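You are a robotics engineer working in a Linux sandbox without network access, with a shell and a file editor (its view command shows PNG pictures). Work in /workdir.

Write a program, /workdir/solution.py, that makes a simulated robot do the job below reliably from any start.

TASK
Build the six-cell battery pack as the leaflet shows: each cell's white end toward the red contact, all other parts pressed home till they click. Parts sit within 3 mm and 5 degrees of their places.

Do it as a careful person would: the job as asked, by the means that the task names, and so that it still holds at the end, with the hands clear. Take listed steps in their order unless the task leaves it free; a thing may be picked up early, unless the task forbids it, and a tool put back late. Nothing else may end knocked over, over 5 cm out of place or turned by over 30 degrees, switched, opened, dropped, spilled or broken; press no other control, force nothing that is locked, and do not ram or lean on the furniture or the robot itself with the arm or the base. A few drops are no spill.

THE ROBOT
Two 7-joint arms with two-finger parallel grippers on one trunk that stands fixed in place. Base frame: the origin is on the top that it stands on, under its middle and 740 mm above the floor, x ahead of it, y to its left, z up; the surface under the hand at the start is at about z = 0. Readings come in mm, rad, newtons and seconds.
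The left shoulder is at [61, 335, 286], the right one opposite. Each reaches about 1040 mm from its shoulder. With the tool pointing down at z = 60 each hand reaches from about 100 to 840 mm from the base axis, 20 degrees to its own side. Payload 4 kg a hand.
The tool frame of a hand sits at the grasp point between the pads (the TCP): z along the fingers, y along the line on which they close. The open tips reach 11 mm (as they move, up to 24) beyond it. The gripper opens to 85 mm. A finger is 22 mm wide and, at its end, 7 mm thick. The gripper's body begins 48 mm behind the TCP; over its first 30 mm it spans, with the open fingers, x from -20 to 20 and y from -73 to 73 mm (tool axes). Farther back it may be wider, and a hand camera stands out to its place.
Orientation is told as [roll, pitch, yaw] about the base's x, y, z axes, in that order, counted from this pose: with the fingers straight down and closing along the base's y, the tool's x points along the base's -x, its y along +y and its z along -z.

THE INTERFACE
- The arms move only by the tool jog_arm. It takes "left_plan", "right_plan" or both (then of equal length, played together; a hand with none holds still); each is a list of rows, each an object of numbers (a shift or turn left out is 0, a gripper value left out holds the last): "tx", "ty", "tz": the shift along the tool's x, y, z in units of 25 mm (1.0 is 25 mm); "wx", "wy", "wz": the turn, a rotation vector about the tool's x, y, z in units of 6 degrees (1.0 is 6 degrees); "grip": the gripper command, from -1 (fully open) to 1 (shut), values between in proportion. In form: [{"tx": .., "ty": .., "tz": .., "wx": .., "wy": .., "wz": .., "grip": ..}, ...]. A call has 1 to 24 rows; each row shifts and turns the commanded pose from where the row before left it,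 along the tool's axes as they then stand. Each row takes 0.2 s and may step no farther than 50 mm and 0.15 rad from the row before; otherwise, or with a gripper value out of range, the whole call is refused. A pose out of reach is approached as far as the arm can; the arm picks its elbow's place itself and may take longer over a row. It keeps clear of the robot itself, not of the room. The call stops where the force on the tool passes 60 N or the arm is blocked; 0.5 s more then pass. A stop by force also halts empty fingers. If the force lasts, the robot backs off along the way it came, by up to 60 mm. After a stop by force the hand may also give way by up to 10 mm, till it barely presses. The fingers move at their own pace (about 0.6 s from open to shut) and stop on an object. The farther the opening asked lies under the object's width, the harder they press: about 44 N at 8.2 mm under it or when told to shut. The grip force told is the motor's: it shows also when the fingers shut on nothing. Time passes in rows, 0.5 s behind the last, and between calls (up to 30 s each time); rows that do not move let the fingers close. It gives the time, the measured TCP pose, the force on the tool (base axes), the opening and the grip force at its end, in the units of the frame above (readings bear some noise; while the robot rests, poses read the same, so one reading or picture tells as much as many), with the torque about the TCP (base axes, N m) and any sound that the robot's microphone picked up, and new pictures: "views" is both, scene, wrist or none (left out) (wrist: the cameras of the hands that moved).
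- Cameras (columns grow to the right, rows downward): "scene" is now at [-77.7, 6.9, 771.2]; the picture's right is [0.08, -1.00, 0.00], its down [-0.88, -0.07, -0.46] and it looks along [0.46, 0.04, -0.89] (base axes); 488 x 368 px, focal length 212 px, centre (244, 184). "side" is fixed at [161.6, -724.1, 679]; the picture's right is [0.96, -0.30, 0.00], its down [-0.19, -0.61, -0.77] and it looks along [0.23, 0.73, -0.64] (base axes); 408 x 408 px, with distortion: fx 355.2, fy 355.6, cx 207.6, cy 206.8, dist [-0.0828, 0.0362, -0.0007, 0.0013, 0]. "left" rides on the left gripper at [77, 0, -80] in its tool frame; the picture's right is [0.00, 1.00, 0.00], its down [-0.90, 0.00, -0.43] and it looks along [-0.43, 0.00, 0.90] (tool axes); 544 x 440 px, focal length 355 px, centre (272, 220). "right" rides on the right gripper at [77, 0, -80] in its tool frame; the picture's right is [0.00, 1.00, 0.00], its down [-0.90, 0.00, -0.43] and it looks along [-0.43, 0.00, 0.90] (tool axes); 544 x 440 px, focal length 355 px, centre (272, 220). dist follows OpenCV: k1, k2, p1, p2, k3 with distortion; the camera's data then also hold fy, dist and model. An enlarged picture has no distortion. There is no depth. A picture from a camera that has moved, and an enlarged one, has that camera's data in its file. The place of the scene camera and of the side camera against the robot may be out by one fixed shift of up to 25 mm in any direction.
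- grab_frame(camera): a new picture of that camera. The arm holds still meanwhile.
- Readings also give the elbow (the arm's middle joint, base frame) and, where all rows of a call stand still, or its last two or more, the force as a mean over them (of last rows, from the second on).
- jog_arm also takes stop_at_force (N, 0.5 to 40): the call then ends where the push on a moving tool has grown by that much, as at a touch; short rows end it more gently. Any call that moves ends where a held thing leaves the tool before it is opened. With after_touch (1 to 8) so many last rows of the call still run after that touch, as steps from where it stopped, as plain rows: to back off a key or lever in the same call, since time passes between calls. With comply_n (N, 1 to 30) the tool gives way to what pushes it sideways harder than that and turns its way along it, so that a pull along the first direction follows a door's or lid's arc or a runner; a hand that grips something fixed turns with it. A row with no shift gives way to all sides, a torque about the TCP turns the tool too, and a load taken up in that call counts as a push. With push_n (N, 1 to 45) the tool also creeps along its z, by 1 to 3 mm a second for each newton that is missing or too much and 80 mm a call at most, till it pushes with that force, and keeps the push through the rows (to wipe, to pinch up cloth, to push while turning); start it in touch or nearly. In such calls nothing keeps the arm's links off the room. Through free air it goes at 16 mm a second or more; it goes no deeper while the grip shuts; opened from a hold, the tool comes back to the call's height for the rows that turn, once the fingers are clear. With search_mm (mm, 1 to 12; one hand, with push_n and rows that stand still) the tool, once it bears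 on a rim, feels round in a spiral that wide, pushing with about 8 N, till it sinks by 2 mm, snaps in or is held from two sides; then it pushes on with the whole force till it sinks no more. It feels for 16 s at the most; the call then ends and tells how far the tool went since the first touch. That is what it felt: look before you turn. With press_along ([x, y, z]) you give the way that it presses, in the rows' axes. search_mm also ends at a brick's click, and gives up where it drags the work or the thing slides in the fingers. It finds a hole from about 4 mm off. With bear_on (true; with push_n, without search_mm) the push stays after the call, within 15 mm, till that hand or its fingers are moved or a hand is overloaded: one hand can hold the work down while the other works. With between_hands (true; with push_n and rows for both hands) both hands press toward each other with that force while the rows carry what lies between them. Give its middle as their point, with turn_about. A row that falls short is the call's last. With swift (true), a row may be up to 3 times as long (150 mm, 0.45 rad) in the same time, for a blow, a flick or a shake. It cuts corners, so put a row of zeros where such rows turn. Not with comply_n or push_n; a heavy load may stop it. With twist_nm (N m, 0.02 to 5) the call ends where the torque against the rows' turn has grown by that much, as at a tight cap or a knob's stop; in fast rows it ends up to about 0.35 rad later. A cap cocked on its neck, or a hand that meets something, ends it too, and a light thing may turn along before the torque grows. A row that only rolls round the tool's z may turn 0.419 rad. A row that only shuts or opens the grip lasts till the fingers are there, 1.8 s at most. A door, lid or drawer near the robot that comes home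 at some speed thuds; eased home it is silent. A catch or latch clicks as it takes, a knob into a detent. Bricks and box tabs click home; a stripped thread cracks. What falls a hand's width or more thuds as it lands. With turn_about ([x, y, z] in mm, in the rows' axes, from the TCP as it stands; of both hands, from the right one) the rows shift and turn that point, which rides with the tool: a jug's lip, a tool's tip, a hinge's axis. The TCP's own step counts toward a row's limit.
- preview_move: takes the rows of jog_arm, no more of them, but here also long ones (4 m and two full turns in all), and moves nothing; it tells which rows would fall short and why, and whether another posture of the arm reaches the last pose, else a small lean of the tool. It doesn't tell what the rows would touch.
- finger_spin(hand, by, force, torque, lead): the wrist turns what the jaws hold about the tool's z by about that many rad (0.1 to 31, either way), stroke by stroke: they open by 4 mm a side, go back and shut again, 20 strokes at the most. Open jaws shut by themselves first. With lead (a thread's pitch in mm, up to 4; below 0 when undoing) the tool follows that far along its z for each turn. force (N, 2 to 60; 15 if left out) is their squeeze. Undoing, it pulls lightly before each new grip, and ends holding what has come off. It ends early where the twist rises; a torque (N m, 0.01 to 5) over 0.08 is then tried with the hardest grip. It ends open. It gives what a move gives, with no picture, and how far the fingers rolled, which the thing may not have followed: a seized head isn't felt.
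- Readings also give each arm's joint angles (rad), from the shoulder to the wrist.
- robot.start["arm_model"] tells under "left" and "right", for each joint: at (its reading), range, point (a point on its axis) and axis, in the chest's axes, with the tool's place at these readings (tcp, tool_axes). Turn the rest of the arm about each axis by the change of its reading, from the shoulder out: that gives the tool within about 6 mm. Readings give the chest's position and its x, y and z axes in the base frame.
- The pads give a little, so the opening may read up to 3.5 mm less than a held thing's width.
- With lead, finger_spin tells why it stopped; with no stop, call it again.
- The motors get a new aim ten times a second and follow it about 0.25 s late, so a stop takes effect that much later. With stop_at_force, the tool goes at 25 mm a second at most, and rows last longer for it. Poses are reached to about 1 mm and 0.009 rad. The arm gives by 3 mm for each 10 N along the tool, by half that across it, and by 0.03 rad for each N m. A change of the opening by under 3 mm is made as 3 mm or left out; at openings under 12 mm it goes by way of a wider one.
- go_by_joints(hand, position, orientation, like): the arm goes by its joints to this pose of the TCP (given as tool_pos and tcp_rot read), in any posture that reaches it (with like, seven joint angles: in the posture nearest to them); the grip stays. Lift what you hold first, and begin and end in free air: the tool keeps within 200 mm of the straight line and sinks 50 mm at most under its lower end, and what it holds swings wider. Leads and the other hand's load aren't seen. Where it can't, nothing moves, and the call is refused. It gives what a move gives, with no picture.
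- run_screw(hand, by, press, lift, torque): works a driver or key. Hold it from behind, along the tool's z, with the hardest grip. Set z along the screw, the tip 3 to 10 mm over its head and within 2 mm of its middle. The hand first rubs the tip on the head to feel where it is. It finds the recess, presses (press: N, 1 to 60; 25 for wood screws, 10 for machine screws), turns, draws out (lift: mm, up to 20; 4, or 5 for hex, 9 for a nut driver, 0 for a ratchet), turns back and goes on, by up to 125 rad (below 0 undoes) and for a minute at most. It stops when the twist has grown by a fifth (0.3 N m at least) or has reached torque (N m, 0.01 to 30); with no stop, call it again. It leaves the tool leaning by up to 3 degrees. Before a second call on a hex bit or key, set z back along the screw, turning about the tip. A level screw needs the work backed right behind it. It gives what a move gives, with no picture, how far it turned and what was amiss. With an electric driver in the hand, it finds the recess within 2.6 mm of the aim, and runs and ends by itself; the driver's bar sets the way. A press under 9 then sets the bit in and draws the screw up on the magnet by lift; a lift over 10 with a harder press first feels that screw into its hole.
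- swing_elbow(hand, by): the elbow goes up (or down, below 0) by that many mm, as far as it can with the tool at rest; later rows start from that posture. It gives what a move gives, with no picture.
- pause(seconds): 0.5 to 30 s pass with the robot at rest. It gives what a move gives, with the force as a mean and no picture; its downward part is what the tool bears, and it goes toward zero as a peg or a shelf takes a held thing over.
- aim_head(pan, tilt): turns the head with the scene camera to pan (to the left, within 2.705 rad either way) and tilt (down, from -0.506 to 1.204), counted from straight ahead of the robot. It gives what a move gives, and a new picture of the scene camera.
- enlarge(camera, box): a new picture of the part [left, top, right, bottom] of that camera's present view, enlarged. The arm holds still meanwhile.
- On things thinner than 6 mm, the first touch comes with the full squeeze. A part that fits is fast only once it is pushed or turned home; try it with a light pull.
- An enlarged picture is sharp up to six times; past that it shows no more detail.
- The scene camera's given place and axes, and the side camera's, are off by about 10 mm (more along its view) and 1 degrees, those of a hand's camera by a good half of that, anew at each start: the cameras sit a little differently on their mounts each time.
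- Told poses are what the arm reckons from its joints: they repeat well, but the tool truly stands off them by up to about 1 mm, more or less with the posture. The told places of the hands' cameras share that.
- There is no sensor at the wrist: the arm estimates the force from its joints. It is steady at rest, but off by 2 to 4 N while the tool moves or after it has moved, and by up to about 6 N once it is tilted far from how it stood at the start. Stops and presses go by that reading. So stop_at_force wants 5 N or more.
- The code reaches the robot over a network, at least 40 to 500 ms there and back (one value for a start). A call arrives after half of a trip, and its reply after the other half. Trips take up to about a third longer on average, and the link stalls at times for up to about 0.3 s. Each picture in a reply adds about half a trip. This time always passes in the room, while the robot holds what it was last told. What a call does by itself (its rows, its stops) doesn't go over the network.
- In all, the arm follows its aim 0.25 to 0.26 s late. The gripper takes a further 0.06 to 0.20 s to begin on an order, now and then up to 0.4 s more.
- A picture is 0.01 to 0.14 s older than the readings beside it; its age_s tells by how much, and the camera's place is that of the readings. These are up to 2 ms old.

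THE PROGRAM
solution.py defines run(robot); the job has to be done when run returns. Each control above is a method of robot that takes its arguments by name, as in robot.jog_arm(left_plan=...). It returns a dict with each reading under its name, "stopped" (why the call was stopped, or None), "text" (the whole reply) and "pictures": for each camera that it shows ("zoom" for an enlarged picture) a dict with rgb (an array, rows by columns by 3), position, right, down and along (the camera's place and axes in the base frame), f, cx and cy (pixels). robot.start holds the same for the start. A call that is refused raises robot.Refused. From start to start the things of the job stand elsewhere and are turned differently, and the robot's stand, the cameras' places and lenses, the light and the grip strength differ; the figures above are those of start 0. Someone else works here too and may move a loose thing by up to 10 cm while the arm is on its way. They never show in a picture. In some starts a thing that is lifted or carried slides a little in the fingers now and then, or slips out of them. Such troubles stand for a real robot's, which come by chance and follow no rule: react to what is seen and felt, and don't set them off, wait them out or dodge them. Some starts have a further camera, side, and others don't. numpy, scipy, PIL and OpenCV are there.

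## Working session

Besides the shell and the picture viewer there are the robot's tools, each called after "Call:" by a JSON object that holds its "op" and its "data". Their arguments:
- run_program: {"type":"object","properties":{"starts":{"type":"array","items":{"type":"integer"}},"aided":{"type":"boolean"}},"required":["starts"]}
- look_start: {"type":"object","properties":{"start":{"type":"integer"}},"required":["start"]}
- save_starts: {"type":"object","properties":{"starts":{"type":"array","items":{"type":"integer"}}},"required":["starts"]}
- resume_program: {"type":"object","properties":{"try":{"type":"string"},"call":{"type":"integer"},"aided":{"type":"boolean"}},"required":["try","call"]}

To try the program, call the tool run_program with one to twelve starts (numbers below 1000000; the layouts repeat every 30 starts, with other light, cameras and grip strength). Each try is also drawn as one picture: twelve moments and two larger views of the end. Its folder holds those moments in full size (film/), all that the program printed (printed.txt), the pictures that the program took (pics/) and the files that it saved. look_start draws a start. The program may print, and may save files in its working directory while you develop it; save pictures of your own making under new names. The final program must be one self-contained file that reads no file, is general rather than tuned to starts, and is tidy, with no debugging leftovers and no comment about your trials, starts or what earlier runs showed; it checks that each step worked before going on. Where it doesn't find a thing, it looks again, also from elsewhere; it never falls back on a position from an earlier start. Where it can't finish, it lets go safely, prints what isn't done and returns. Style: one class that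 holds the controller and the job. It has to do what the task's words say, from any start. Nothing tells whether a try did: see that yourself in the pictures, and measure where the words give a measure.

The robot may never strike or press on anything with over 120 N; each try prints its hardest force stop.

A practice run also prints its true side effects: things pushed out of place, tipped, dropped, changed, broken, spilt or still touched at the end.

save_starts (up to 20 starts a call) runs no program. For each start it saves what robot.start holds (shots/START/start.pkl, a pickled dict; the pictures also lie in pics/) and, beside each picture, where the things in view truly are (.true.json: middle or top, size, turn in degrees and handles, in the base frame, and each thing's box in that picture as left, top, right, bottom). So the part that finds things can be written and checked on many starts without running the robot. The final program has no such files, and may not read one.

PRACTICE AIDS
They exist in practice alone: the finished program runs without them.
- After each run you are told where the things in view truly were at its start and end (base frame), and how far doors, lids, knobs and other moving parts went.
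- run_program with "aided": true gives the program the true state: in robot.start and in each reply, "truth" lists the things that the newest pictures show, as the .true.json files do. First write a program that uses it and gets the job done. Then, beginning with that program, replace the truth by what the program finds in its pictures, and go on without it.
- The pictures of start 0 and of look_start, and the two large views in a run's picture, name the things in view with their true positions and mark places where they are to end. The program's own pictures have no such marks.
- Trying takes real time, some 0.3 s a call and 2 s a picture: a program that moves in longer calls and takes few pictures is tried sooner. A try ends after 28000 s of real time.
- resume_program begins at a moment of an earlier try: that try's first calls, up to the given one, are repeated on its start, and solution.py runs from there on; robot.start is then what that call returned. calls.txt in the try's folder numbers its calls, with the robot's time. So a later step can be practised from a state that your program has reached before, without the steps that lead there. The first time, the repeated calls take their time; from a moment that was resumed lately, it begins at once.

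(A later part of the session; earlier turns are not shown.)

```bash
cd /workdir; mkdir -p v; cat > /tmp/m.py <<'E'
import pickle,json,numpy as np,cv2
for s in range(30):
    S=pickle.load(open(f'shots/{s}/start.pkl','rb'))
    T=json.load(open(f'shots/{s}/pics/000_scene.true.json'))['things']
    print(s,S['left_tool_pos'],S['right_tool_pos'],S['chest position'],S['head pan, tilt'],list(S['pictures']),S['pictures']['scene']['f'],S['pictures']['left']['f'])
    print('   ',' | '.join(f"{t['name'].split()[0][:3]}{t['name'].split()[-1][:3]} {t['centre'][0]:.0f},{t['centre'][1]:.0f},{t['centre'][2]:.0f} y{t['yaw']:.0f} t{t['tilt']}" for t in T))
ims=[]
for s in range(6):
    S=pickle.load(open(f'shots/{s}/start.pkl','rb'))
    im=S['pictures']['scene']['rgb'][40:290,80:420]
    ims.append(cv2.resize(im,None,fx=2,fy=2,interpolation=cv2.INTER_CUBIC))
cv2.imwrite('v/a.png',np.vstack([np.hstack(ims[i:i+2]) for i in (0,2,4)])[...,::-1])
E
python3 /tmp/m.py
```

```text
0 [443.0, 122.7, 329.9] [527.1, -421.0, 247.2] [0.0, 0.1, 285.8] [0.084, 1.087] ['scene', 'right', 'left', 'side'] 212.3 354.8
    litcel 288,392,17 y-100 t10 | litcel 336,383,17 y80 t10 | litcel 383,375,17 y-100 t10 | litcel 272,301,17 y80 t10 | litcel 319,293,17 y80 t10 | litcel 366,284,17 y-100 t10 | blubri 566,-324,3 y-169 t90 | redbri 582,-256,3 y129 t90 | whibri 210,-235,3 y169 t90 | whibri 286,-267,3 y91 t90 | proboa 556,43,4 y-90 t90 | yelfus 190,93,3 y-97 t90 | whiswi 294,-321,3 y-170 t90 | batlid 314,4,7 y-87 t0 | locpin 513,-196,7 y152 t90 | locpin 270,-225,7 y125 t90
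1 [450.2, 92.9, 278.8] [458.4, -291.2, 318.8] [0.0, 0.0, 285.7] [-0.093, 1.068] ['scene', 'right', 'left', 'side'] 185.1 354.8
    litcel 289,339,17 y-107 t10 | litcel 335,326,17 y73 t10 | litcel 381,312,17 y-107 t10 | litcel 263,251,17 y73 t10 | litcel 309,237,17 y73 t10 | litcel 355,224,17 y-107 t10 | blubri 234,-267,3 y-86 t90 | redbri 533,-277,3 y-42 t90 | whibri 354,5,3 y18 t90 | whibri 518,-164,3 y-99 t90 | proboa 516,-14,21 y-85 t0 | yelfus 288,-357,3 y-94 t90 | whiswi 236,-429,3 y-53 t90 | batlid 203,-58,7 y-88 t0 | locpin 326,-412,7 y-116 t90 | locpin 294,-297,7 y-94 t90
2 [468.6, 275.1, 256.5] [440.6, -132.0, 302.7] [-0.0, 0.1, 285.9] [0.133, 1.192] ['scene', 'right', 'left', 'side'] 241.0 354.8
    litcel 321,432,17 y-109 t10 | litcel 367,417,17 y71 t10 | litcel 412,401,17 y-109 t10 | litcel 292,345,17 y71 t10 | litcel 337,329,17 y71 t10 | litcel 383,314,17 y-109 t10 | blubri 198,-64,3 y-3 t90 | redbri 323,86,3 y-147 t90 | whibri 222,-2,3 y95 t90 | whibri 292,-57,3 y42 t90 | proboa 517,72,21 y-88 t0 | yelfus 531,-72,3 y173 t90 | whiswi 267,-255,3 y85 t90 | batlid 216,101,7 y-141 t0 | locpin 224,-209,7 y21 t90 | locpin 364,-350,7 y-18 t90
3 [438.0, 139.2, 259.4] [436.6, -144.0, 288.7] [-0.2, 0.0, 285.6] [0.374, 0.984] ['scene', 'right', 'left', 'side'] 200.9 354.8
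    litcel 351,419,17 y-95 t10 | litcel 399,415,17 y85 t10 | litcel 447,411,17 y-95 t10 | litcel 343,328,17 y85 t10 | litcel 391,323,17 y85 t10 | litcel 439,319,17 y-95 t10 | blubri 570,-240,3 y-94 t90 | redbri 537,40,15 y23 t90 | whibri 480,95,3 y5 t90 | whibri 272,-43,3 y149 t90 | proboa 534,257,4 y-86 t90 | yelfus 337,100,3 y104 t90 | whiswi 300,-244,3 y10 t90 | batlid 251,218,7 y-81 t0 | locpin 528,-109,7 y-151 t90 | locpin 512,-274,7 y135 t90
4 [444.5, 118.3, 300.8] [432.2, -330.6, 323.9] [-0.1, 0.1, 285.9] [-0.141, 1.157] ['scene', 'right', 'left', 'side'] 235.7 354.8
    litcel 247,323,17 y-92 t10 | litcel 295,321,17 y88 t10 | litcel 342,319,17 y-92 t10 | litcel 243,231,17 y88 t10 | litcel 291,229,17 y88 t10 | litcel 339,227,17 y-92 t10 | blubri 288,-333,3 y-81 t90 | redbri 214,-54,3 y148 t90 | whibri 362,-88,3 y-165 t90 | whibri 399,-434,3 y-66 t90 | proboa 524,-40,21 y-90 t0 | yelfus 508,-204,3 y-80 t90 | whiswi 476,25,3 y87 t90 | batlid 284,25,7 y-82 t0 | locpin 530,-378,7 y-32 t90 | locpin 294,-282,7 y-169 t90
5 [445.6, 111.0, 271.3] [455.4, -296.6, 341.0] [0.1, -0.1, 285.7] [-0.072, 1.065] ['scene', 'right', 'left', 'side'] 221.5 354.8
    litcel 310,286,17 y-87 t10 | litcel 358,288,17 y93 t10 | litcel 406,290,17 y-87 t10 | litcel 314,194,17 y93 t10 | litcel 362,196,17 y93 t10 | litcel 410,198,17 y-87 t10 | blubri 555,-178,3 y176 t90 | redbri 561,-404,3 y-55 t90 | whibri 307,70,3 y37 t90 | whibri 295,-319,3 y149 t90 | proboa 503,-88,21 y-89 t0 | yelfus 187,12,3 y30 t90 | whiswi 368,-46,8 y-179 t45 | batlid 203,-92,7 y-105 t0 | locpin 538,-262,7 y-16 t90 | locpin 185,-297,7 y124 t90
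6 [435.7, 146.2, 350.0] [482.9, -248.7, 298.6] [-0.2, -0.1, 285.8] [0.047, 1.044] ['scene', 'right', 'left', 'side'] 245.6 354.8
    litcel 363,321,17 y-80 t10 | litcel 410,329,17 y100 t10 | litcel 457,338,17 y-80 t10 | litcel 379,230,17 y100 t10 | litcel 427,238,17 y100 t10 | litcel 474,247,17 y-80 t10 | blubri 551,-110,9 y-6 t143 | redbri 175,-98,3 y-16 t90 | whibri 204,-29,3 y68 t90 | whibri 523,-110,15 y-157 t90 | proboa 475,-88,8 y-89 t52 | yelfus 522,-399,3 y16 t90 | whiswi 366,-160,9 y-180 t64 | batlid 300,-35,7 y-88 t0 | locpin 535,-310,7 y169 t90 | locpin 528,-245,7 y-80 t90
7 [477.6, 258.6, 308.4] [440.8, -133.9, 269.2] [-0.1, 0.1, 285.9] [0.414, 1.065] ['scene', 'right', 'left', 'side'] 190.2 354.8
    litcel 257,396,17 y-90 t10 | litcel 305,396,17 y90 t10 | litcel 353,396,17 y-90 t10 | litcel 257,304,17 y90 t10 | litcel 305,304,17 y90 t10 | litcel 353,304,17 y-90 t10 | blubri 577,-191,3 y-26 t90 | redbri 485,13,3 y-7 t90 | whibri 231,118,3 y30 t90 | whibri 145,-43,3 y44 t90 | proboa 525,65,21 y-90 t0 | yelfus 272,-90,3 y-86 t90 | whiswi 283,-174,3 y-70 t90 | batlid 285,99,7 y-92 t0 | locpin 160,-214,7 y150 t90 | locpin 514,-113,7 y-91 t90
8 [436.2, 145.6, 267.3] [466.1, -279.9, 294.9] [0.1, -0.0, 285.7] [-0.089, 1.121] ['scene', 'right', 'left', 'side'] 207.8 354.8
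    litcel 300,329,17 y-113 t10 | litcel 345,310,17 y67 t10 | litcel 389,292,17 y-113 t10 | litcel 265,244,17 y67 t10 | litcel 309,225,17 y67 t10 | litcel 353,207,17 y-113 t10 | blubri 188,-202,3 y-30 t90 | redbri 290,-222,3 y162 t90 | whibri 491,-406,3 y95 t90 | whibri 533,-145,3 y-140 t90 | proboa 507,37,21 y-91 t0 | yelfus 543,-216,3 y82 t90 | whiswi 188,-287,3 y-178 t90 | batlid 196,-49,7 y-146 t0 | locpin 241,-231,7 y111 t90 | locpin 449,-219,7 y-168 t90
9 [512.1, 268.1, 250.3] [484.0, -246.6, 248.9] [0.3, -0.1, 285.8] [0.005, 0.93] ['scene', 'right', 'left', 'side'] 208.6 354.8
    litcel 392,365,17 y-91 t10 | litcel 440,364,17 y89 t10 | litcel 488,363,17 y-91 t10 | litcel 390,273,17 y89 t10 | litcel 438,272,17 y89 t10 | litcel 486,271,17 y-91 t10 | blubri 284,-223,3 y164 t90 | redbri 199,-284,3 y-37 t90 | whibri 362,-112,7 y-173 t126 | whibri 628,-246,3 y-80 t90 | proboa 517,87,21 y-94 t0 | yelfus 568,-304,3 y13 t90 | whiswi 207,69,3 y22 t90 | batlid 300,15,7 y-88 t0 | locpin 512,-160,7 y38 t90 | locpin 518,-227,7 y-40 t90
10 [450.5, 92.4, 282.3] [479.2, -257.2, 312.5] [0.0, 0.1, 285.8] [0.07, 1.089] ['scene', 'right', 'left', 'side'] 211.4 354.8
    litcel 367,320,17 y-116 t10 | litcel 410,299,17 y64 t10 | litcel 453,278,17 y-116 t10 | litcel 326,238,17 y64 t10 | litcel 370,217,17 y64 t10 | litcel 413,196,17 y-116 t10 | blubri 617,-317,3 y118 t90 | redbri 526,-205,3 y111 t90 | whibri 320,-33,3 y-179 t90 | whibri 288,-159,3 y91 t90 | proboa 523,10,21 y-99 t0 | yelfus 281,-367,3 y107 t90 | whiswi 329,-101,3 y-20 t90 | batlid 150,16,7 y-80 t0 | locpin 545,-254,7 y7 t90 | locpin 542,-309,7 y-68 t90
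11 [418.4, 192.9, 267.5] [448.6, -102.7, 264.2] [0.1, 0.1, 285.8] [0.349, 1.196] ['scene', 'right', 'left', 'side'] 238.1 354.8
    litcel 252,443,17 y-74 t10 | litcel 298,457,17 y106 t10 | litcel 344,470,17 y-74 t10 | litcel 277,355,17 y106 t10 | litcel 323,368,17 y106 t10 | litcel 369,382,17 y-74 t10 | blubri 611,-181,3 y-100 t90 | redbri 273,-200,3 y-27 t90 | whibri 523,-49,3 y122 t90 | whibri 538,-124,3 y-79 t90 | proboa 495,169,9 y-98 t111 | yelfus 206,-137,3 y-25 t90 | whiswi 486,-116,3 y173 t90 | batlid 186,37,7 y139 t0 | locpin 220,-270,7 y-133 t90 | locpin 544,-183,7 y-71 t90
12 [424.8, 176.6, 347.6] [433.8, -153.3, 276.5] [-0.1, -0.0, 285.9] [0.176, 1.108] ['scene', 'right', 'left', 'side'] 191.7 354.8
    litcel 402,411,17 y-78 t10 | litcel 449,422,17 y102 t10 | litcel 496,432,17 y-78 t10 | litcel 422,321,17 y102 t10 | litcel 469,332,17 y102 t10 | litcel 515,342,17 y-78 t10 | blubri 520,-290,3 y-146 t90 | redbri 525,-194,3 y-75 t90 | whibri 271,-91,3 y-77 t90 | whibri 267,-325,3 y107 t90 | proboa 521,5,21 y-98 t0 | yelfus 237,129,3 y172 t90 | whiswi 233,-210,3 y-29 t90 | batlid 182,77,7 y123 t0 | locpin 438,-328,7 y179 t90 | locpin 342,-44,7 y117 t90
13 [445.5, 114.5, 314.3] [428.3, -334.7, 309.2] [0.2, -0.0, 285.8] [-0.129, 1.159] ['scene', 'right', 'left', 'side'] 226.0 354.8
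    litcel 356,320,17 y-102 t10 | litcel 403,309,17 y78 t10 | litcel 450,299,17 y-102 t10 | litcel 336,230,17 y78 t10 | litcel 383,220,17 y78 t10 | litcel 430,209,17 y-102 t10 | blubri 163,-235,3 y-13 t90 | redbri 136,-58,3 y50 t90 | whibri 266,-371,3 y-177 t90 | whibri 184,-341,3 y93 t90 | proboa 507,-9,4 y90 t90 | yelfus 451,-224,3 y68 t90 | whiswi 445,-69,9 y170 t90 | batlid 255,-42,7 y-89 t0 | locpin 138,-114,7 y51 t90 | locpin 500,-284,7 y37 t90
14 [523.7, 476.0, 280.0] [458.8, -33.0, 252.0] [-0.1, -0.1, 285.7] [0.093, 1.093] ['scene', 'right', 'left', 'side'] 207.4 354.8
    litcel 329,435,17 y-81 t10 | litcel 377,443,17 y99 t10 | litcel 424,450,17 y-81 t10 | litcel 344,344,17 y99 t10 | litcel 391,352,17 y99 t10 | litcel 439,359,17 y-81 t10 | blubri 513,-103,3 y-65 t90 | redbri 164,-102,3 y-38 t90 | whibri 344,102,3 y-5 t90 | whibri 308,-71,3 y28 t90 | proboa 564,125,4 y-87 t90 | yelfus 508,-247,3 y-111 t90 | whiswi 130,-7,3 y-132 t90 | batlid 297,110,7 y-92 t0 | locpin 476,67,7 y101 t90 | locpin 214,70,7 y149 t90
15 [379.3, 260.3, 337.8] [440.0, -134.7, 256.4] [-0.0, 0.0, 285.9] [0.304, 1.154] ['scene', 'right', 'left', 'side'] 210.8 354.8
    litcel 272,375,17 y-129 t10 | litcel 309,345,17 y51 t10 | litcel 347,315,17 y-129 t10 | litcel 214,304,17 y51 t10 | litcel 251,274,17 y51 t10 | litcel 289,243,17 y-129 t10 | blubri 460,-156,3 y-104 t90 | redbri 356,-160,3 y65 t90 | whibri 623,-244,3 y55 t90 | whibri 312,-43,3 y-145 t90 | proboa 558,-78,4 y-86 t90 | yelfus 553,-230,3 y17 t90 | whiswi 209,83,3 y-165 t90 | batlid 253,-187,7 y-82 t0 | locpin 406,-171,7 y-104 t90 | locpin 537,-321,7 y-142 t90
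16 [449.7, 93.4, 263.2] [466.9, -277.2, 309.4] [-0.1, -0.1, 285.9] [0.133, 1.201] ['scene', 'right', 'left', 'side'] 247.2 354.8
    litcel 247,289,17 y-69 t10 | litcel 292,306,17 y111 t10 | litcel 337,323,17 y-69 t10 | litcel 279,203,17 y111 t10 | litcel 324,220,17 y111 t10 | litcel 369,237,17 y-69 t10 | blubri 360,-74,8 y180 t105 | redbri 489,20,3 y14 t90 | whibri 370,-206,3 y-88 t90 | whibri 530,-241,3 y-83 t90 | proboa 533,-47,21 y-89 t0 | yelfus 494,-82,3 y-44 t90 | whiswi 557,-368,3 y157 t90 | batlid 199,-17,7 y-48 t0 | locpin 263,-256,7 y-41 t90 | locpin 306,-179,7 y19 t90
17 [434.4, 149.5, 299.9] [467.5, -278.0, 284.5] [0.2, -0.1, 285.8] [-0.096, 1.03] ['scene', 'right', 'left', 'side'] 232.8 354.8
    litcel 261,316,17 y-81 t10 | litcel 308,324,17 y99 t10 | litcel 356,331,17 y-81 t10 | litcel 275,226,17 y99 t10 | litcel 322,233,17 y99 t10 | litcel 370,240,17 y-81 t10 | blubri 476,-138,9 y0 t111 | redbri 590,-389,3 y138 t90 | whibri 253,-208,3 y43 t90 | whibri 327,-196,3 y58 t90 | proboa 518,66,21 y-92 t0 | yelfus 522,-132,3 y6 t90 | whiswi 601,-327,3 y0 t90 | batlid 304,4,7 y-81 t0 | conblo 405,-315,8 y-90 t0 | boahol 518,66,6 y-92 t0
18 [431.0, 159.6, 289.2] [425.0, -173.5, 352.2] [0.1, -0.1, 285.6] [0.305, 1.201] ['scene', 'right', 'left', 'side'] 191.0 354.8
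    litcel 333,379,17 y-93 t10 | litcel 381,376,17 y87 t10 | litcel 429,374,17 y-93 t10 | litcel 329,287,17 y87 t10 | litcel 377,284,17 y87 t10 | litcel 424,282,17 y-93 t10 | blubri 414,-176,3 y-114 t90 | redbri 542,-324,3 y134 t90 | whibri 379,2,7 y11 t127 | whibri 50,-86,3 y-120 t90 | proboa 441,28,21 y-92 t0 | yelfus 478,-275,3 y-90 t90 | whiswi 235,-147,3 y22 t90 | batlid 203,46,7 y-85 t0 | locpin 432,-327,7 y91 t90 | batlea 579,15,133 y-90 t0
19 [424.4, 176.4, 315.1] [415.0, -198.7, 346.3] [-0.2, -0.1, 285.8] [0.03, 1.134] ['scene', 'right', 'left', 'side'] 253.1 354.8
    litcel 352,364,17 y-87 t10 | litcel 400,366,17 y93 t10 | litcel 448,369,17 y-87 t10 | litcel 356,272,17 y93 t10 | litcel 404,275,17 y93 t10 | litcel 452,277,17 y-87 t10 | blubri 179,-172,3 y21 t90 | redbri 358,-384,3 y-70 t90 | whibri 434,54,3 y164 t90 | whibri 526,-289,3 y20 t90 | proboa 477,2,21 y-89 t0 | yelfus 256,-24,3 y48 t90 | whiswi 283,109,3 y92 t90 | batlid 131,83,7 y-85 t0 | locpin 220,-116,7 y-151 t90 | locpin 469,-183,7 y-171 t90
20 [538.8, 69.6, 342.2] [417.8, -347.6, 276.7] [0.1, -0.0, 285.9] [0.093, 1.127] ['scene', 'right', 'left', 'side'] 222.5 354.8
    litcel 278,358,17 y-80 t10 | litcel 325,367,17 y100 t10 | litcel 372,375,17 y-80 t10 | litcel 294,268,17 y100 t10 | litcel 341,276,17 y100 t10 | litcel 388,285,17 y-80 t10 | blubri 362,-375,3 y14 t90 | redbri 437,-371,3 y69 t90 | whibri 303,-119,3 y-17 t90 | whibri 525,-204,3 y-81 t90 | proboa 459,-13,21 y-92 t0 | yelfus 473,-286,3 y-64 t90 | whiswi 251,-319,3 y65 t90 | batlid 188,-125,7 y-113 t0 | locpin 457,-186,7 y-65 t90 | locpin 166,-307,7 y-56 t90
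21 [521.1, 366.4, 306.9] [452.4, -80.3, 264.6] [0.1, 0.1, 285.9] [0.052, 1.1] ['scene', 'right', 'left', 'side'] 251.5 354.8
    litcel 262,361,17 y-59 t10 | litcel 303,386,17 y121 t10 | litcel 344,411,17 y-59 t10 | litcel 310,282,17 y121 t10 | litcel 351,307,17 y121 t10 | litcel 392,332,17 y-59 t10 | blubri 535,-36,8 y4 t139 | redbri 523,-175,3 y68 t90 | whibri 332,56,3 y35 t90 | whibri 262,-306,3 y-96 t90 | proboa 506,187,13 y-96 t98 | yelfus 294,-133,3 y164 t90 | whiswi 260,-8,3 y-18 t90 | batlid 168,69,7 y-104 t0 | locpin 298,-53,7 y55 t90 | locpin 342,-31,7 y-106 t90
22 [453.2, 78.6, 330.1] [469.9, -333.0, 282.1] [-0.1, 0.2, 285.7] [-0.12, 1.058] ['scene', 'right', 'left', 'side'] 197.5 354.8
    litcel 260,305,17 y-83 t10 | litcel 308,311,17 y97 t10 | litcel 355,318,17 y-83 t10 | litcel 272,214,17 y97 t10 | litcel 320,220,17 y97 t10 | litcel 367,226,17 y-83 t10 | blubri 465,-171,10 y-90 t85 | redbri 313,-415,3 y87 t90 | whibri 175,-333,3 y143 t90 | whibri 524,-346,3 y-14 t90 | proboa 445,63,8 y-94 t112 | yelfus 505,-21,3 y-92 t90 | whiswi 582,-334,3 y-82 t90 | batlid 238,7,7 y-113 t0 | locpin 212,-404,7 y-172 t90 | locpin 242,-188,7 y-107 t90
23 [446.3, 111.0, 329.9] [456.4, -295.7, 328.8] [-0.1, -0.2, 285.8] [-0.026, 1.091] ['scene', 'right', 'left', 'side'] 203.7 354.8
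    litcel 208,369,17 y-84 t10 | litcel 255,374,17 y96 t10 | litcel 303,379,17 y-84 t10 | litcel 218,277,17 y96 t10 | litcel 265,282,17 y96 t10 | litcel 313,288,17 y-84 t10 | blubri 291,-132,3 y-109 t90 | redbri 491,-248,3 y142 t90 | whibri 159,-144,3 y108 t90 | whibri 206,-210,3 y77 t90 | proboa 443,29,4 y-90 t90 | yelfus 500,-314,3 y116 t90 | whiswi 457,-304,3 y41 t90 | batlid 231,55,7 y-104 t0 | locpin 502,-195,7 y-169 t90 | locpin 131,-289,7 y-180 t90
24 [484.3, 247.3, 281.8] [440.5, -132.2, 333.7] [-0.0, 0.0, 285.9] [0.253, 1.201] ['scene', 'right', 'left', 'side'] 219.2 354.8
    litcel 322,410,17 y-77 t10 | litcel 369,421,17 y103 t10 | litcel 415,432,17 y-77 t10 | litcel 343,320,17 y103 t10 | litcel 390,331,17 y103 t10 | litcel 437,343,17 y-77 t10 | blubri 142,-288,3 y-168 t90 | redbri 539,-186,3 y-132 t90 | whibri 242,-89,3 y-62 t90 | whibri 486,-50,8 y-7 t42 | proboa 471,33,21 y-98 t0 | yelfus 303,-103,3 y-84 t90 | whiswi 226,-204,3 y-174 t90 | batlid 207,116,7 y-98 t0 | locpin 461,-245,7 y-21 t90 | locpin 201,-134,7 y9 t90
25 [487.9, 238.8, 323.2] [488.3, -239.4, 299.5] [-0.1, -0.1, 285.8] [0.199, 1.087] ['scene', 'right', 'left', 'side'] 235.9 354.8
    litcel 216,345,17 y-73 t10 | litcel 262,359,17 y107 t10 | litcel 308,373,17 y-73 t10 | litcel 243,257,17 y107 t10 | litcel 289,271,17 y107 t10 | litcel 335,285,17 y-73 t10 | blubri 329,-62,3 y-40 t90 | redbri 545,-176,3 y-84 t90 | whibri 639,-188,3 y-121 t90 | whibri 565,-265,3 y1 t90 | proboa 522,160,21 y-85 t0 | yelfus 303,-279,3 y12 t90 | whiswi 496,-96,3 y64 t90 | batlid 210,-39,7 y-72 t0 | locpin 540,-57,7 y133 t90 | locpin 298,-211,7 y172 t90
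26 [539.9, 60.6, 292.3] [458.3, -291.5, 342.0] [-0.0, 0.0, 285.8] [0.161, 0.948] ['scene', 'right', 'left', 'side'] 205.8 354.8
    litcel 221,366,17 y-106 t10 | litcel 267,353,17 y74 t10 | litcel 313,340,17 y-106 t10 | litcel 196,277,17 y74 t10 | litcel 242,265,17 y74 t10 | litcel 289,252,17 y-106 t10 | blubri 173,-154,3 y66 t90 | redbri 214,-217,3 y-35 t90 | whibri 147,-14,3 y10 t90 | whibri 513,-320,3 y134 t90 | proboa 450,296,4 y75 t90 | yelfus 219,-337,3 y121 t90 | whiswi 460,-221,3 y-108 t90 | batlid 259,-5,7 y-87 t0 | locpin 487,-139,7 y-20 t90 | batlea 621,28,133 y-90 t0
27 [419.1, 346.4, 317.6] [376.3, -5.1, 253.6] [-0.0, -0.1, 285.7] [0.398, 1.073] ['scene', 'right', 'left', 'side'] 203.9 354.8
    litcel 374,593,17 y-83 t10 | litcel 421,599,17 y97 t10 | litcel 469,605,17 y-83 t10 | litcel 385,502,17 y97 t10 | litcel 433,508,17 y97 t10 | litcel 480,514,17 y-83 t10 | blubri 607,82,3 y-120 t90 | redbri 291,42,3 y-154 t90 | whibri 217,106,3 y-64 t90 | whibri 208,-80,3 y-131 t90 | proboa 523,275,21 y-88 t0 | yelfus 259,210,3 y-70 t90 | whiswi 505,-104,3 y-136 t90 | batlid 212,519,7 y134 t0 | locpin 163,18,7 y-19 t90 | locpin 537,-57,7 y-173 t90
28 [542.8, 26.3, 339.1] [432.6, -329.0, 288.6] [-0.1, -0.2, 285.9] [-0.026, 1.054] ['scene', 'right', 'left', 'side'] 185.8 354.8
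    litcel 372,283,17 y-64 t10 | litcel 415,304,17 y116 t10 | litcel 459,325,17 y-64 t10 | litcel 413,200,17 y116 t10 | litcel 456,221,17 y116 t10 | litcel 499,242,17 y-64 t10 | blubri 183,-337,3 y169 t90 | redbri 516,-215,3 y3 t90 | whibri 279,-209,3 y-83 t90 | whibri 559,-298,3 y-23 t90 | proboa 518,-22,21 y-87 t0 | yelfus 382,-427,3 y110 t90 | whiswi 501,-285,3 y-69 t90 | batlid 235,-37,7 y79 t0 | locpin 624,-358,7 y145 t90 | locpin 256,-382,7 y146 t90
29 [542.5, 38.7, 317.1] [447.2, -420.6, 327.3] [-0.1, -0.0, 285.9] [-0.056, 1.061] ['scene', 'right', 'left', 'side'] 252.3 354.8
    litcel 374,336,17 y-94 t10 | litcel 422,333,17 y86 t10 | litcel 470,329,17 y-94 t10 | litcel 367,245,17 y86 t10 | litcel 415,241,17 y86 t10 | litcel 463,237,17 y-94 t10 | blubri 285,-380,3 y97 t90 | redbri 291,-41,3 y103 t90 | whibri 322,-190,3 y28 t90 | whibri 514,-346,3 y-148 t90 | proboa 535,19,9 y87 t119 | yelfus 303,83,3 y-67 t90 | whiswi 285,-296,3 y53 t90 | batlid 196,-176,7 y83 t0 | locpin 573,-302,7 y141 t90 | locpin 432,-423,7 y92 t90
```

View /workdir/v/a.png

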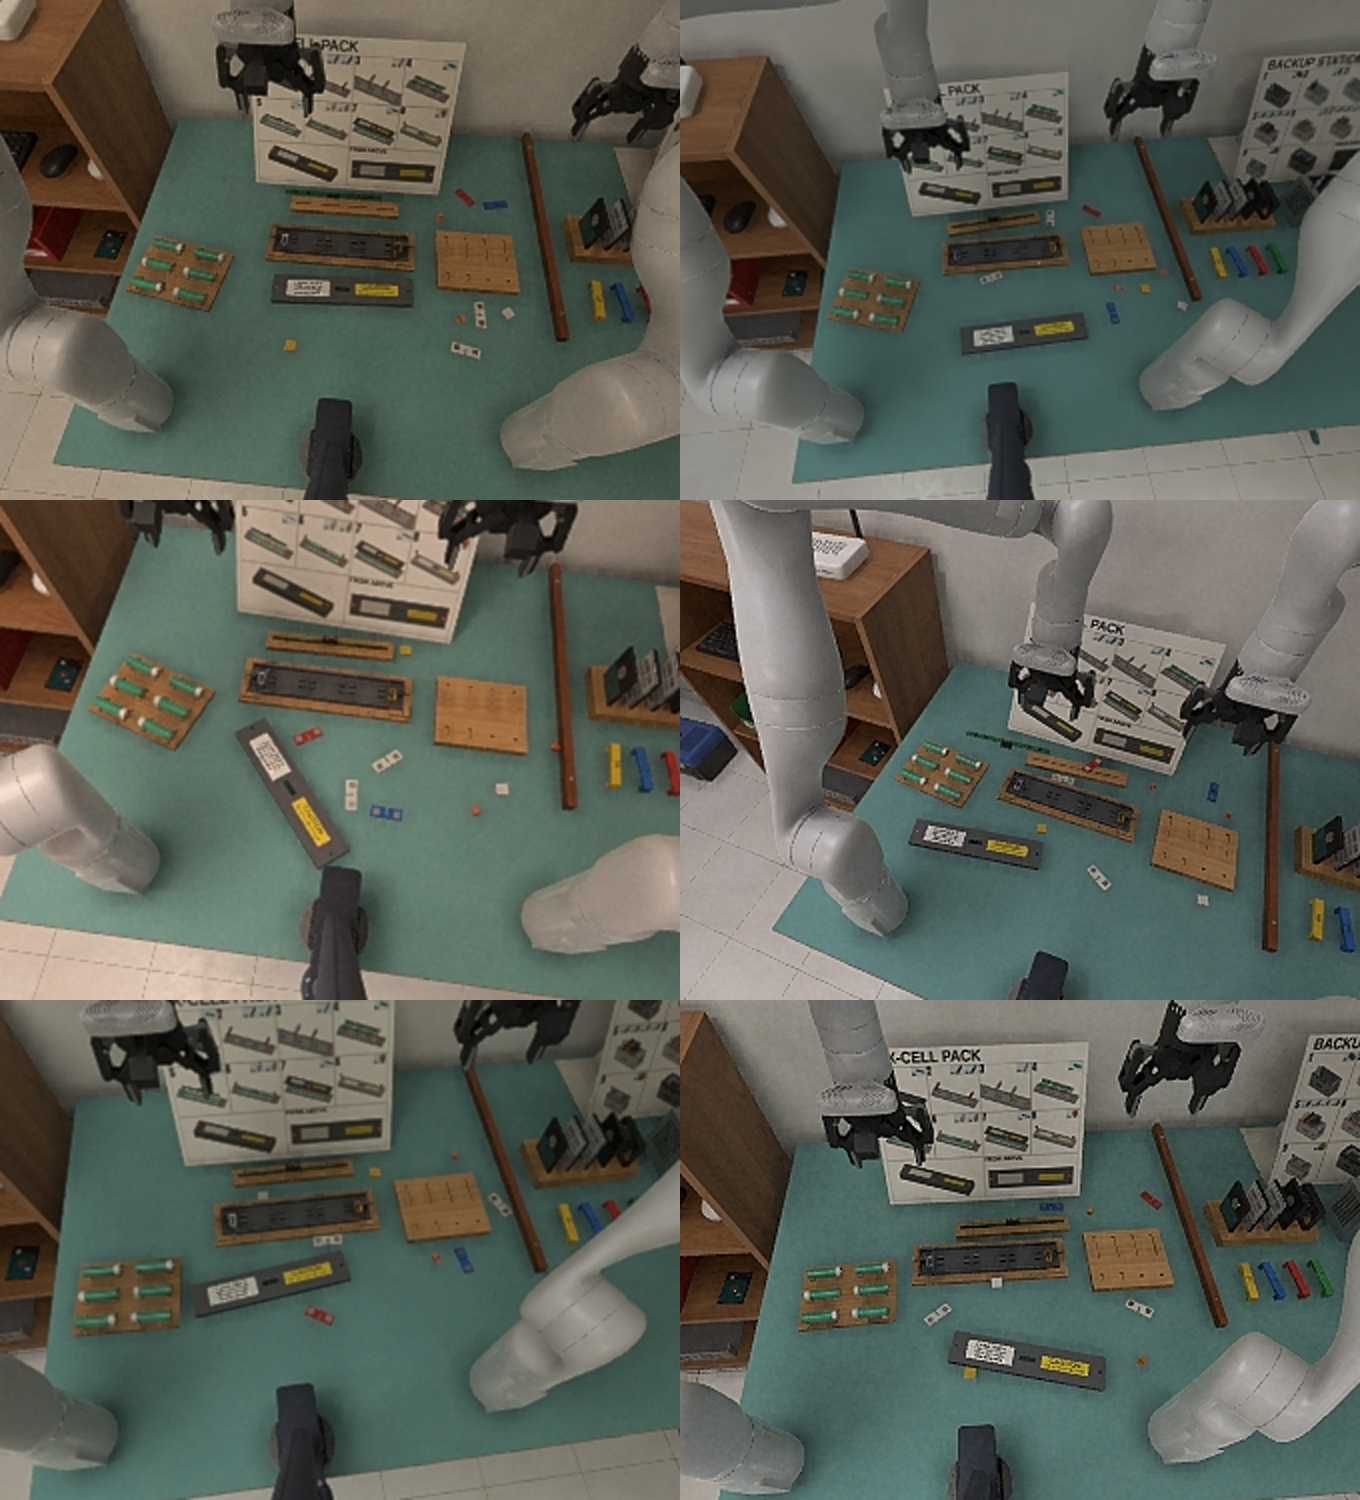

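```bash
cd /workdir; cat > lib0.py <<'E'
import numpy as np, cv2, pickle, time
from scipy.spatial.transform import Rotation as Rot
R0=np.diag([-1.,1,-1])
def rpy2R(r): return Rot.from_euler('xyz',r).as_matrix()@R0
def R2rpy(R): return Rot.from_matrix(R@R0).as_euler('xyz')
def down(yaw=0,pitch=0,roll=0): return rpy2R(np.radians([roll,pitch,yaw]))
class C:
    def __init__(s,robot):
        s.r=robot; s.last=robot.start; s.n=0
    def pose(s,h): return np.array(s.last[h+'_tool_pos'],float),rpy2R(s.last[h+'_tcp_rot'])
    def rows(s,p0,Ra,p1,Rb,step=45,ang=0.14):
        rv=Rot.from_matrix(Ra.T@Rb).as_rotvec()
        n=int(max(1,np.ceil(np.linalg.norm(p1-p0)/step),np.ceil(np.linalg.norm(rv)/ang)))
        out=[];R=Ra
        for i in range(n):
            d=R.T@((p1-p0)/n)/25; w=np.degrees(rv/n)/6
            out.append(dict(tx=d[0],ty=d[1],tz=d[2],wx=w[0],wy=w[1],wz=w[2]))
            R=R@Rot.from_rotvec(rv/n).as_matrix()
        return [{k:float(v) for k,v in r.items()} for r in out]
    def jog(s,h,rows,**k):
        s.last=s.r.jog_arm(**{h+'_plan':rows},**k); return s.last
    def move(s,h,p,R=None,step=45,**k):
        p0,Ra=s.pose(h); R=Ra if R is None else R
        rows=s.rows(p0,Ra,np.array(p,float),R,step)
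        for i in range(0,len(rows),24):
            s.jog(h,rows[i:i+24],**k)
            if s.last['stopped']: print('stopped',s.last['stopped']);break
        q,Q=s.pose(h)
        print(h,'at',q,'err',np.round(q-p,1),np.round(np.degrees(Rot.from_matrix(Q@R.T).as_rotvec()),2),s.last[h+'_force'],s.last[h+'_joint angles'],'t',s.last['t'])
    def grip(s,h,mm):
        s.jog(h,[dict(grip=float(np.clip(1-2*mm/85,-1,1)))]); print('grip',mm,s.last[h+'_opening'],s.last[h+'_finger_force'])
    def pic(s,cam,name=None,box=None):
        r=s.r.grab_frame(camera=cam) if box is None else s.r.enlarge(camera=cam,box=[int(b) for b in box])
        p=list(r['pictures'].values())[0]
        if name:
            cv2.imwrite(name+'.png',p['rgb'][...,::-1]); pickle.dump(p,open(name+'.pkl','wb'))
        return p
    def cam_to(s,h,target,dist,R):
        """put the hand camera so that it looks at the target from dist"""
        along=R@np.array([-0.43,0,0.9028])
        s.move(h,np.array(target)-along*dist-R@np.array([77,0,-80.]),R)
E
cat lib0.py > solution.py; cat >> solution.py <<'E'
def run(robot):
    c=C(robot)
    print([a for a in dir(robot) if not a.startswith('__')])
    import os; print(os.getcwd())
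    c.move('left',[400,20,290],down(0,-35))
    print(c.last['text'])
    c.pic('left','leaf')
    c.move('left',[420,20,240],down(0,-45))
    p=c.pic('left','leaf2')
    for i,(x,y) in enumerate([(60,40),(200,40),(340,40),(60,150),(200,150),(340,150)]):
        p=c.pic('left',f'leafz{i}',[x,y,x+160,y+130])
    print({k:(v if k!='rgb' else v.shape) for k,v in p.items()})
    c.move('left',[440,20,140],down(0,0))
    c.pic('left','tray')
E
```

```text
(no output)
```

Call:
{"op": "run_program", "data": {"starts": [0], "aided": true}}

```text
start 0: the program ran to its end; ended at 12 s after 12 calls; force stops 0; side effects: none; picture: runs/003_start0/film.png
truly, at the start (base frame, mm): lithium cell middle [288.0, 392.0, 17.0], turned -100.0 degrees; lithium cell middle [336.0, 383.0, 17.0], turned 80.0 degrees; lithium cell middle [383.0, 375.0, 17.0], turned -100.0 degrees; lithium cell middle [272.0, 301.0, 17.0], turned 80.0 degrees; lithium cell middle [319.0, 293.0, 17.0], turned 80.0 degrees; lithium cell middle [366.0, 284.0, 17.0], turned -100.0 degrees; blue contact bridge middle [566.0, -324.0, 3.0], turned -169.0 degrees; red contact bridge middle [582.0, -256.0, 3.0], turned 129.0 degrees; white contact bridge middle [210.0, -235.0, 3.0], turned 169.0 degrees; white contact bridge middle [286.0, -267.0, 3.0], turned 91.0 degrees; protection board middle [556.0, 43.0, 4.0], turned -90.0 degrees; yellow fuse middle [190.0, 93.0, 3.0], turned -97.0 degrees; white thermal switch middle [294.0, -321.0, 3.0], turned -170.0 degrees; battery lid middle [314.0, 4.0, 7.0], turned -87.0 degrees; locking pin middle [513.0, -196.0, 7.0], turned 152.0 degrees; locking pin middle [270.0, -225.0, 7.0], turned 125.0 degrees
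truly, at the end (base frame, mm): lithium cell middle [288.0, 392.0, 17.0], turned -100.0 degrees; lithium cell middle [336.0, 383.0, 17.0], turned 80.0 degrees; lithium cell middle [383.0, 375.0, 17.0], turned -100.0 degrees; lithium cell middle [272.0, 301.0, 17.0], turned 80.0 degrees; lithium cell middle [319.0, 293.0, 17.0], turned 80.0 degrees; lithium cell middle [366.0, 284.0, 17.0], turned -100.0 degrees; blue contact bridge middle [566.0, -324.0, 3.0], turned -169.0 degrees; red contact bridge middle [582.0, -256.0, 3.0], turned 129.0 degrees; white contact bridge middle [210.0, -235.0, 3.0], turned 169.0 degrees; white contact bridge middle [286.0, -267.0, 3.0], turned 91.0 degrees; protection board middle [556.0, 43.0, 4.0], turned -90.0 degrees; yellow fuse middle [190.0, 93.0, 3.0], turned -97.0 degrees; white thermal switch middle [294.0, -321.0, 3.0], turned -170.0 degrees; battery lid middle [314.0, 4.0, 7.0], turned -87.0 degrees; locking pin middle [513.0, -196.0, 7.0], turned 152.0 degrees; locking pin middle [270.0, -225.0, 7.0], turned 125.0 degrees
['Refused', '_answer', '_n', 'start']
/workdir/runs/003_start0
left at [400.   19.6 289.9] err [ 0.  -0.4 -0.1] [ 0.   -0.12  0.23] [-0.1, 2.8, 1.1] [0.787, 0.208, -0.358, 1.894, 0.806, 0.937, 1.552] t 1.9
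t: 1.9
left_tool_pos: [400.0, 19.6, 289.9]
left_tcp_rot: [0.0, -0.613, 0.004]
left_force: [-0.1, 2.8, 1.1]
left_ft_torque: [-0.29, 0.15, -0.27]
left_opening: 85.3
left_finger_force: 0.0
left_joint angles: [0.787, 0.208, -0.358, 1.894, 0.806, 0.937, 1.552]
left_elbow: [124.1, 274.0, 697.9]
right_tool_pos: [527.1, -421.0, 247.1]
right_tcp_rot: [0.0, 0.0, 0.002]
right_force: [-0.2, 0.1, -0.1]
right_ft_torque: [-0.01, -0.02, -0.01]
right_opening: 85.3
right_finger_force: 0.0
right_joint angles: [0.358, 0.548, 0.899, 1.503, -0.436, 1.304, -2.553]
right_elbow: [272.0, -259.1, 643.1]
left joints allow a turn about the tool's z of: [1.571, -4.712]
chest position: [0.0, 0.1, 285.8]
chest axes: [[1.0, 0.0, 0.0], [0.0, 1.0, 0.0], [0.0, 0.0, 1.0]]
head pan, tilt: [0.084, 1.087]
left at [420.4  20.8 240. ] err [0.4 0.8 0. ] [-0.2   0.02 -0.32] [-1.1, 3.4, 0.2] [1.089, 0.3, -0.058, 2.089, 1.194, 0.78, 1.094] t 4.0
{'position': array([309.6,  22. , 243. ]), 'right': array([ 0.0084,  1.    , -0.004 ]), 'down': array([0.3335, 0.001 , 0.9428]), 'along': array([ 0.9427, -0.0092, -0.3335]), 'f': 1200.9, 'cx': -228.9, 'cy': 236.9, 'age_s': 0.044, 'rgb': (440, 544, 3)}
left at [439.8  19.5 139.9] err [-0.2 -0.5 -0.1] [0.17 0.11 0.11] [-0.2, -0.3, 0.4] [0.367, 0.663, -0.515, 1.585, 0.37, 0.997, 2.143] t 10.8
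```

```bash
cd /workdir; ls -R runs/003_start0 | head -70; cat runs/003_start0/calls.txt
```

```text
runs/003_start0:
calls.txt
film
film.png
leaf.pkl
leaf.png
leaf2.pkl
leaf2.png
leafz0.pkl
leafz0.png
leafz1.pkl
leafz1.png
leafz2.pkl
leafz2.png
leafz3.pkl
leafz3.png
leafz4.pkl
leafz4.png
leafz5.pkl
leafz5.png
pics
printed.txt
solution.py
tray.pkl
tray.png

runs/003_start0/film:
00_0s.png
01_0s.png
02_5s.png
03_5s.png
04_5s.png
05_5s.png
06_11s.png
07_11s.png
08_11s.png
09_11s.png
10_12s.png
11_12s.png

runs/003_start0/pics:
000_left.json
000_left.png
000_right.json
000_right.png
000_scene.json
000_scene.png
000_side.json
000_side.png
002_left.json
002_left.png
004_left.json
004_left.png
005_zoom.json
005_zoom.png
007_zoom.json
007_zoom.png
008_zoom.json
008_zoom.png
009_zoom.json
009_zoom.png
010_zoom.json
010_zoom.png
011_zoom.json
011_zoom.png
014_left.json
014_left.png
1 1.9 s jog_arm
2 2.4 s grab_frame
3 4.0 s jog_arm
4 4.4 s grab_frame
5 5.1 s enlarge
6 5.8 s enlarge
7 6.5 s enlarge
8 7.1 s enlarge
9 7.8 s enlarge
10 8.4 s enlarge
11 10.8 s jog_arm
12 11.2 s grab_frame
```

View /workdir/runs/003_start0/leaf2.png

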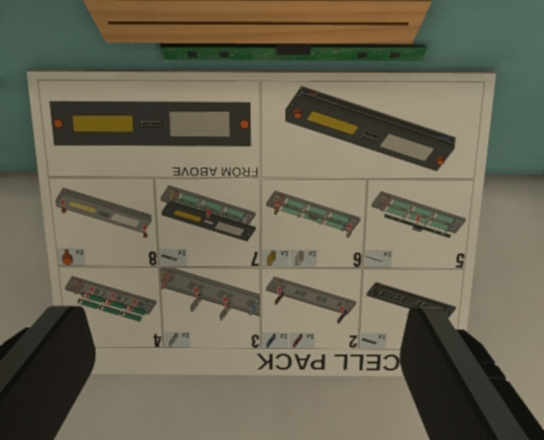

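View /workdir/runs/003_start0/tray.png

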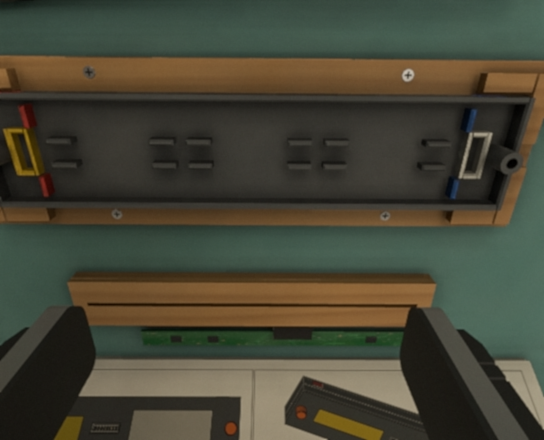

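View /workdir/runs/003_start0/film.png

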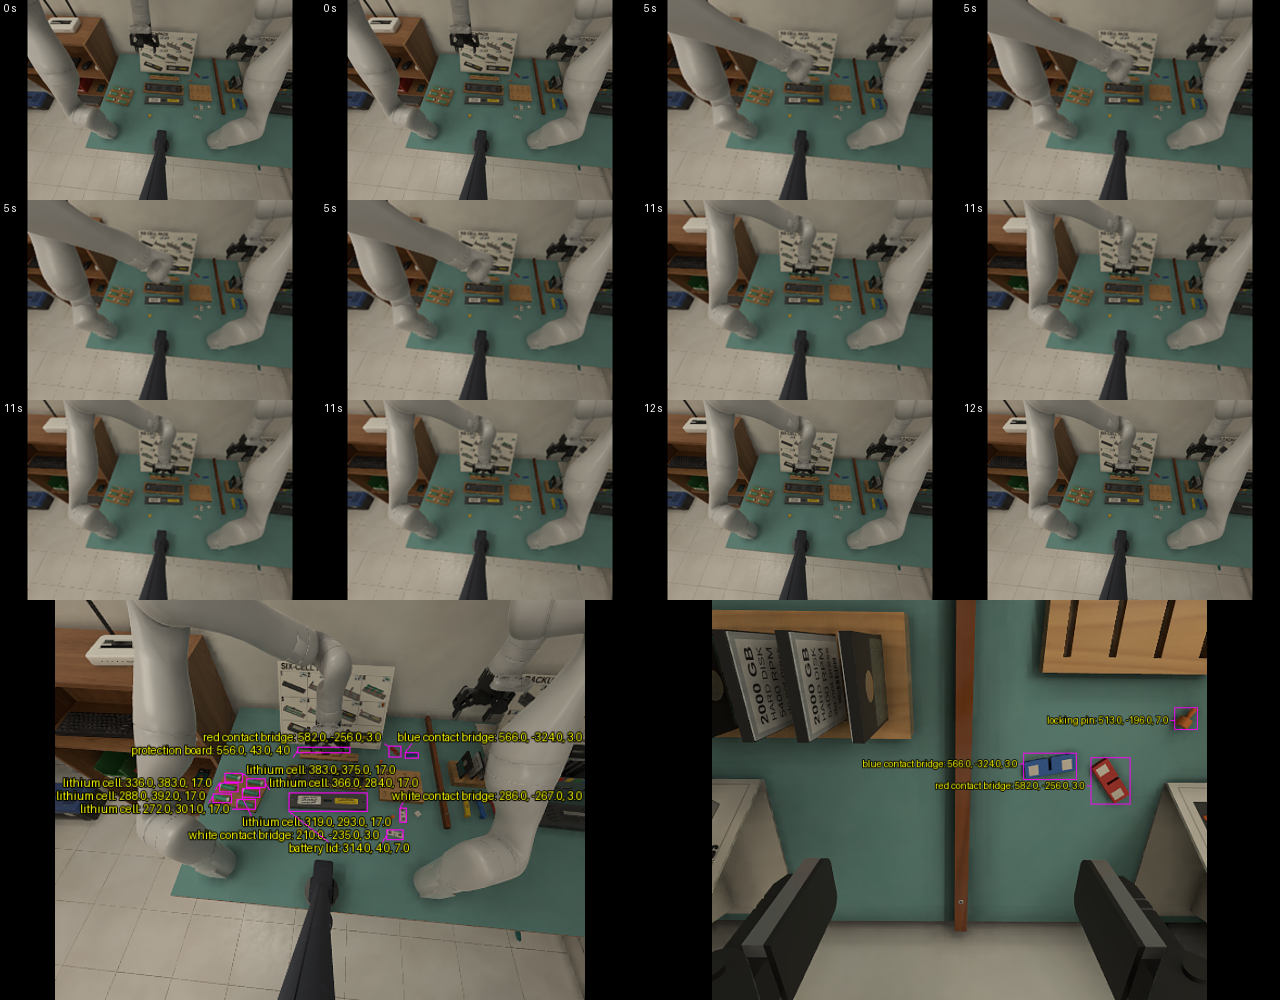

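```bash
cd /workdir; cat lib0.py > solution.py; cat >> solution.py <<'E'
def proj(p,X):
    d=np.array(X,float)-p['position']; z=d@p['along']
    return np.array([p['cx']+p['f']*(d@p['right'])/z,p['cy']+p['f']*(d@p['down'])/z])
def zoom(c,h,X,half,name):
    p=c.pic(h); u=proj(p,X); z=(np.array(X)-p['position'])@p['along']; w=max(half*p['f']/z,40); v=w*440/544
    return c.pic(h,name,[max(0,u[0]-w),max(0,u[1]-v),min(544,u[0]+w),min(440,u[1]+v)])
def run(robot):
    c=C(robot)
    c.move('left',[400,20,290],down(0,-35))
    c.move('left',[420,20,270],down(0,-52))
    p=c.pic('left','leaf2')
    c.move('left',[420,20,240],down(0,-45))
    for i,(x,y) in enumerate([(360,172),(255,172),(152,172),(48,172)]):
        c.pic('left',f'p{i+5}',[x,y,x+118,y+96])
    c.pic('left','pf',[260,60,490,190]); c.pic('left','pa',[40,60,270,190])
    c.move('left',[430,20,290],down(0,-50))
    c.pic('left','leaf3')
    for i,(x,y) in enumerate([(360,172),(255,172),(152,172),(48,172)]):
        c.pic('left',f'p{i+1}',[x,y+10,x+124,y+110])
E
```

```text
(no output)
```

Call:
{"op": "run_program", "data": {"starts": [0]}}

```text
start 0: the program ran to its end; ended at 14 s after 16 calls; force stops 0; side effects: none; picture: runs/004_start0/film.png
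truly, at the start (base frame, mm): lithium cell middle [288.0, 392.0, 17.0], turned -100.0 degrees; lithium cell middle [336.0, 383.0, 17.0], turned 80.0 degrees; lithium cell middle [383.0, 375.0, 17.0], turned -100.0 degrees; lithium cell middle [272.0, 301.0, 17.0], turned 80.0 degrees; lithium cell middle [319.0, 293.0, 17.0], turned 80.0 degrees; lithium cell middle [366.0, 284.0, 17.0], turned -100.0 degrees; blue contact bridge middle [566.0, -324.0, 3.0], turned -169.0 degrees; red contact bridge middle [582.0, -256.0, 3.0], turned 129.0 degrees; white contact bridge middle [210.0, -235.0, 3.0], turned 169.0 degrees; white contact bridge middle [286.0, -267.0, 3.0], turned 91.0 degrees; protection board middle [556.0, 43.0, 4.0], turned -90.0 degrees; yellow fuse middle [190.0, 93.0, 3.0], turned -97.0 degrees; white thermal switch middle [294.0, -321.0, 3.0], turned -170.0 degrees; battery lid middle [314.0, 4.0, 7.0], turned -87.0 degrees; locking pin middle [513.0, -196.0, 7.0], turned 152.0 degrees; locking pin middle [270.0, -225.0, 7.0], turned 125.0 degrees
truly, at the end (base frame, mm): lithium cell middle [288.0, 392.0, 17.0], turned -100.0 degrees; lithium cell middle [336.0, 383.0, 17.0], turned 80.0 degrees; lithium cell middle [383.0, 375.0, 17.0], turned -100.0 degrees; lithium cell middle [272.0, 301.0, 17.0], turned 80.0 degrees; lithium cell middle [319.0, 293.0, 17.0], turned 80.0 degrees; lithium cell middle [366.0, 284.0, 17.0], turned -100.0 degrees; blue contact bridge middle [566.0, -324.0, 3.0], turned -169.0 degrees; red contact bridge middle [582.0, -256.0, 3.0], turned 129.0 degrees; white contact bridge middle [210.0, -235.0, 3.0], turned 169.0 degrees; white contact bridge middle [286.0, -267.0, 3.0], turned 91.0 degrees; protection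 board middle [556.0, 43.0, 4.0], turned -90.0 degrees; yellow fuse middle [190.0, 93.0, 3.0], turned -97.0 degrees; white thermal switch middle [294.0, -321.0, 3.0], turned -170.0 degrees; battery lid middle [314.0, 4.0, 7.0], turned -87.0 degrees; locking pin middle [513.0, -196.0, 7.0], turned 152.0 degrees; locking pin middle [270.0, -225.0, 7.0], turned 125.0 degrees
left at [400.   19.6 289.9] err [ 0.  -0.4 -0.1] [ 0.   -0.12  0.23] [-0.1, 2.8, 1.1] [0.787, 0.208, -0.358, 1.894, 0.806, 0.937, 1.552] t 1.9
left at [420.3  20.5 270. ] err [0.3 0.5 0. ] [ 0.    0.09 -0.29] [-1.4, 3.2, 2.0] [1.086, 0.283, -0.145, 2.108, 1.311, 0.911, 0.97] t 3.5
left at [420.   19.8 240. ] err [ 0.  -0.2  0. ] [-0.12  0.08  0.05] [-0.5, 3.6, 1.9] [1.016, 0.309, -0.154, 2.077, 1.201, 0.817, 1.084] t 5.5
left at [429.6  20.  290.4] err [-0.4  0.   0.4] [ 0.33  0.21 -0.01] [-0.5, 2.2, 0.3] [1.03, 0.246, -0.161, 2.035, 1.201, 0.906, 1.145] t 10.8
```

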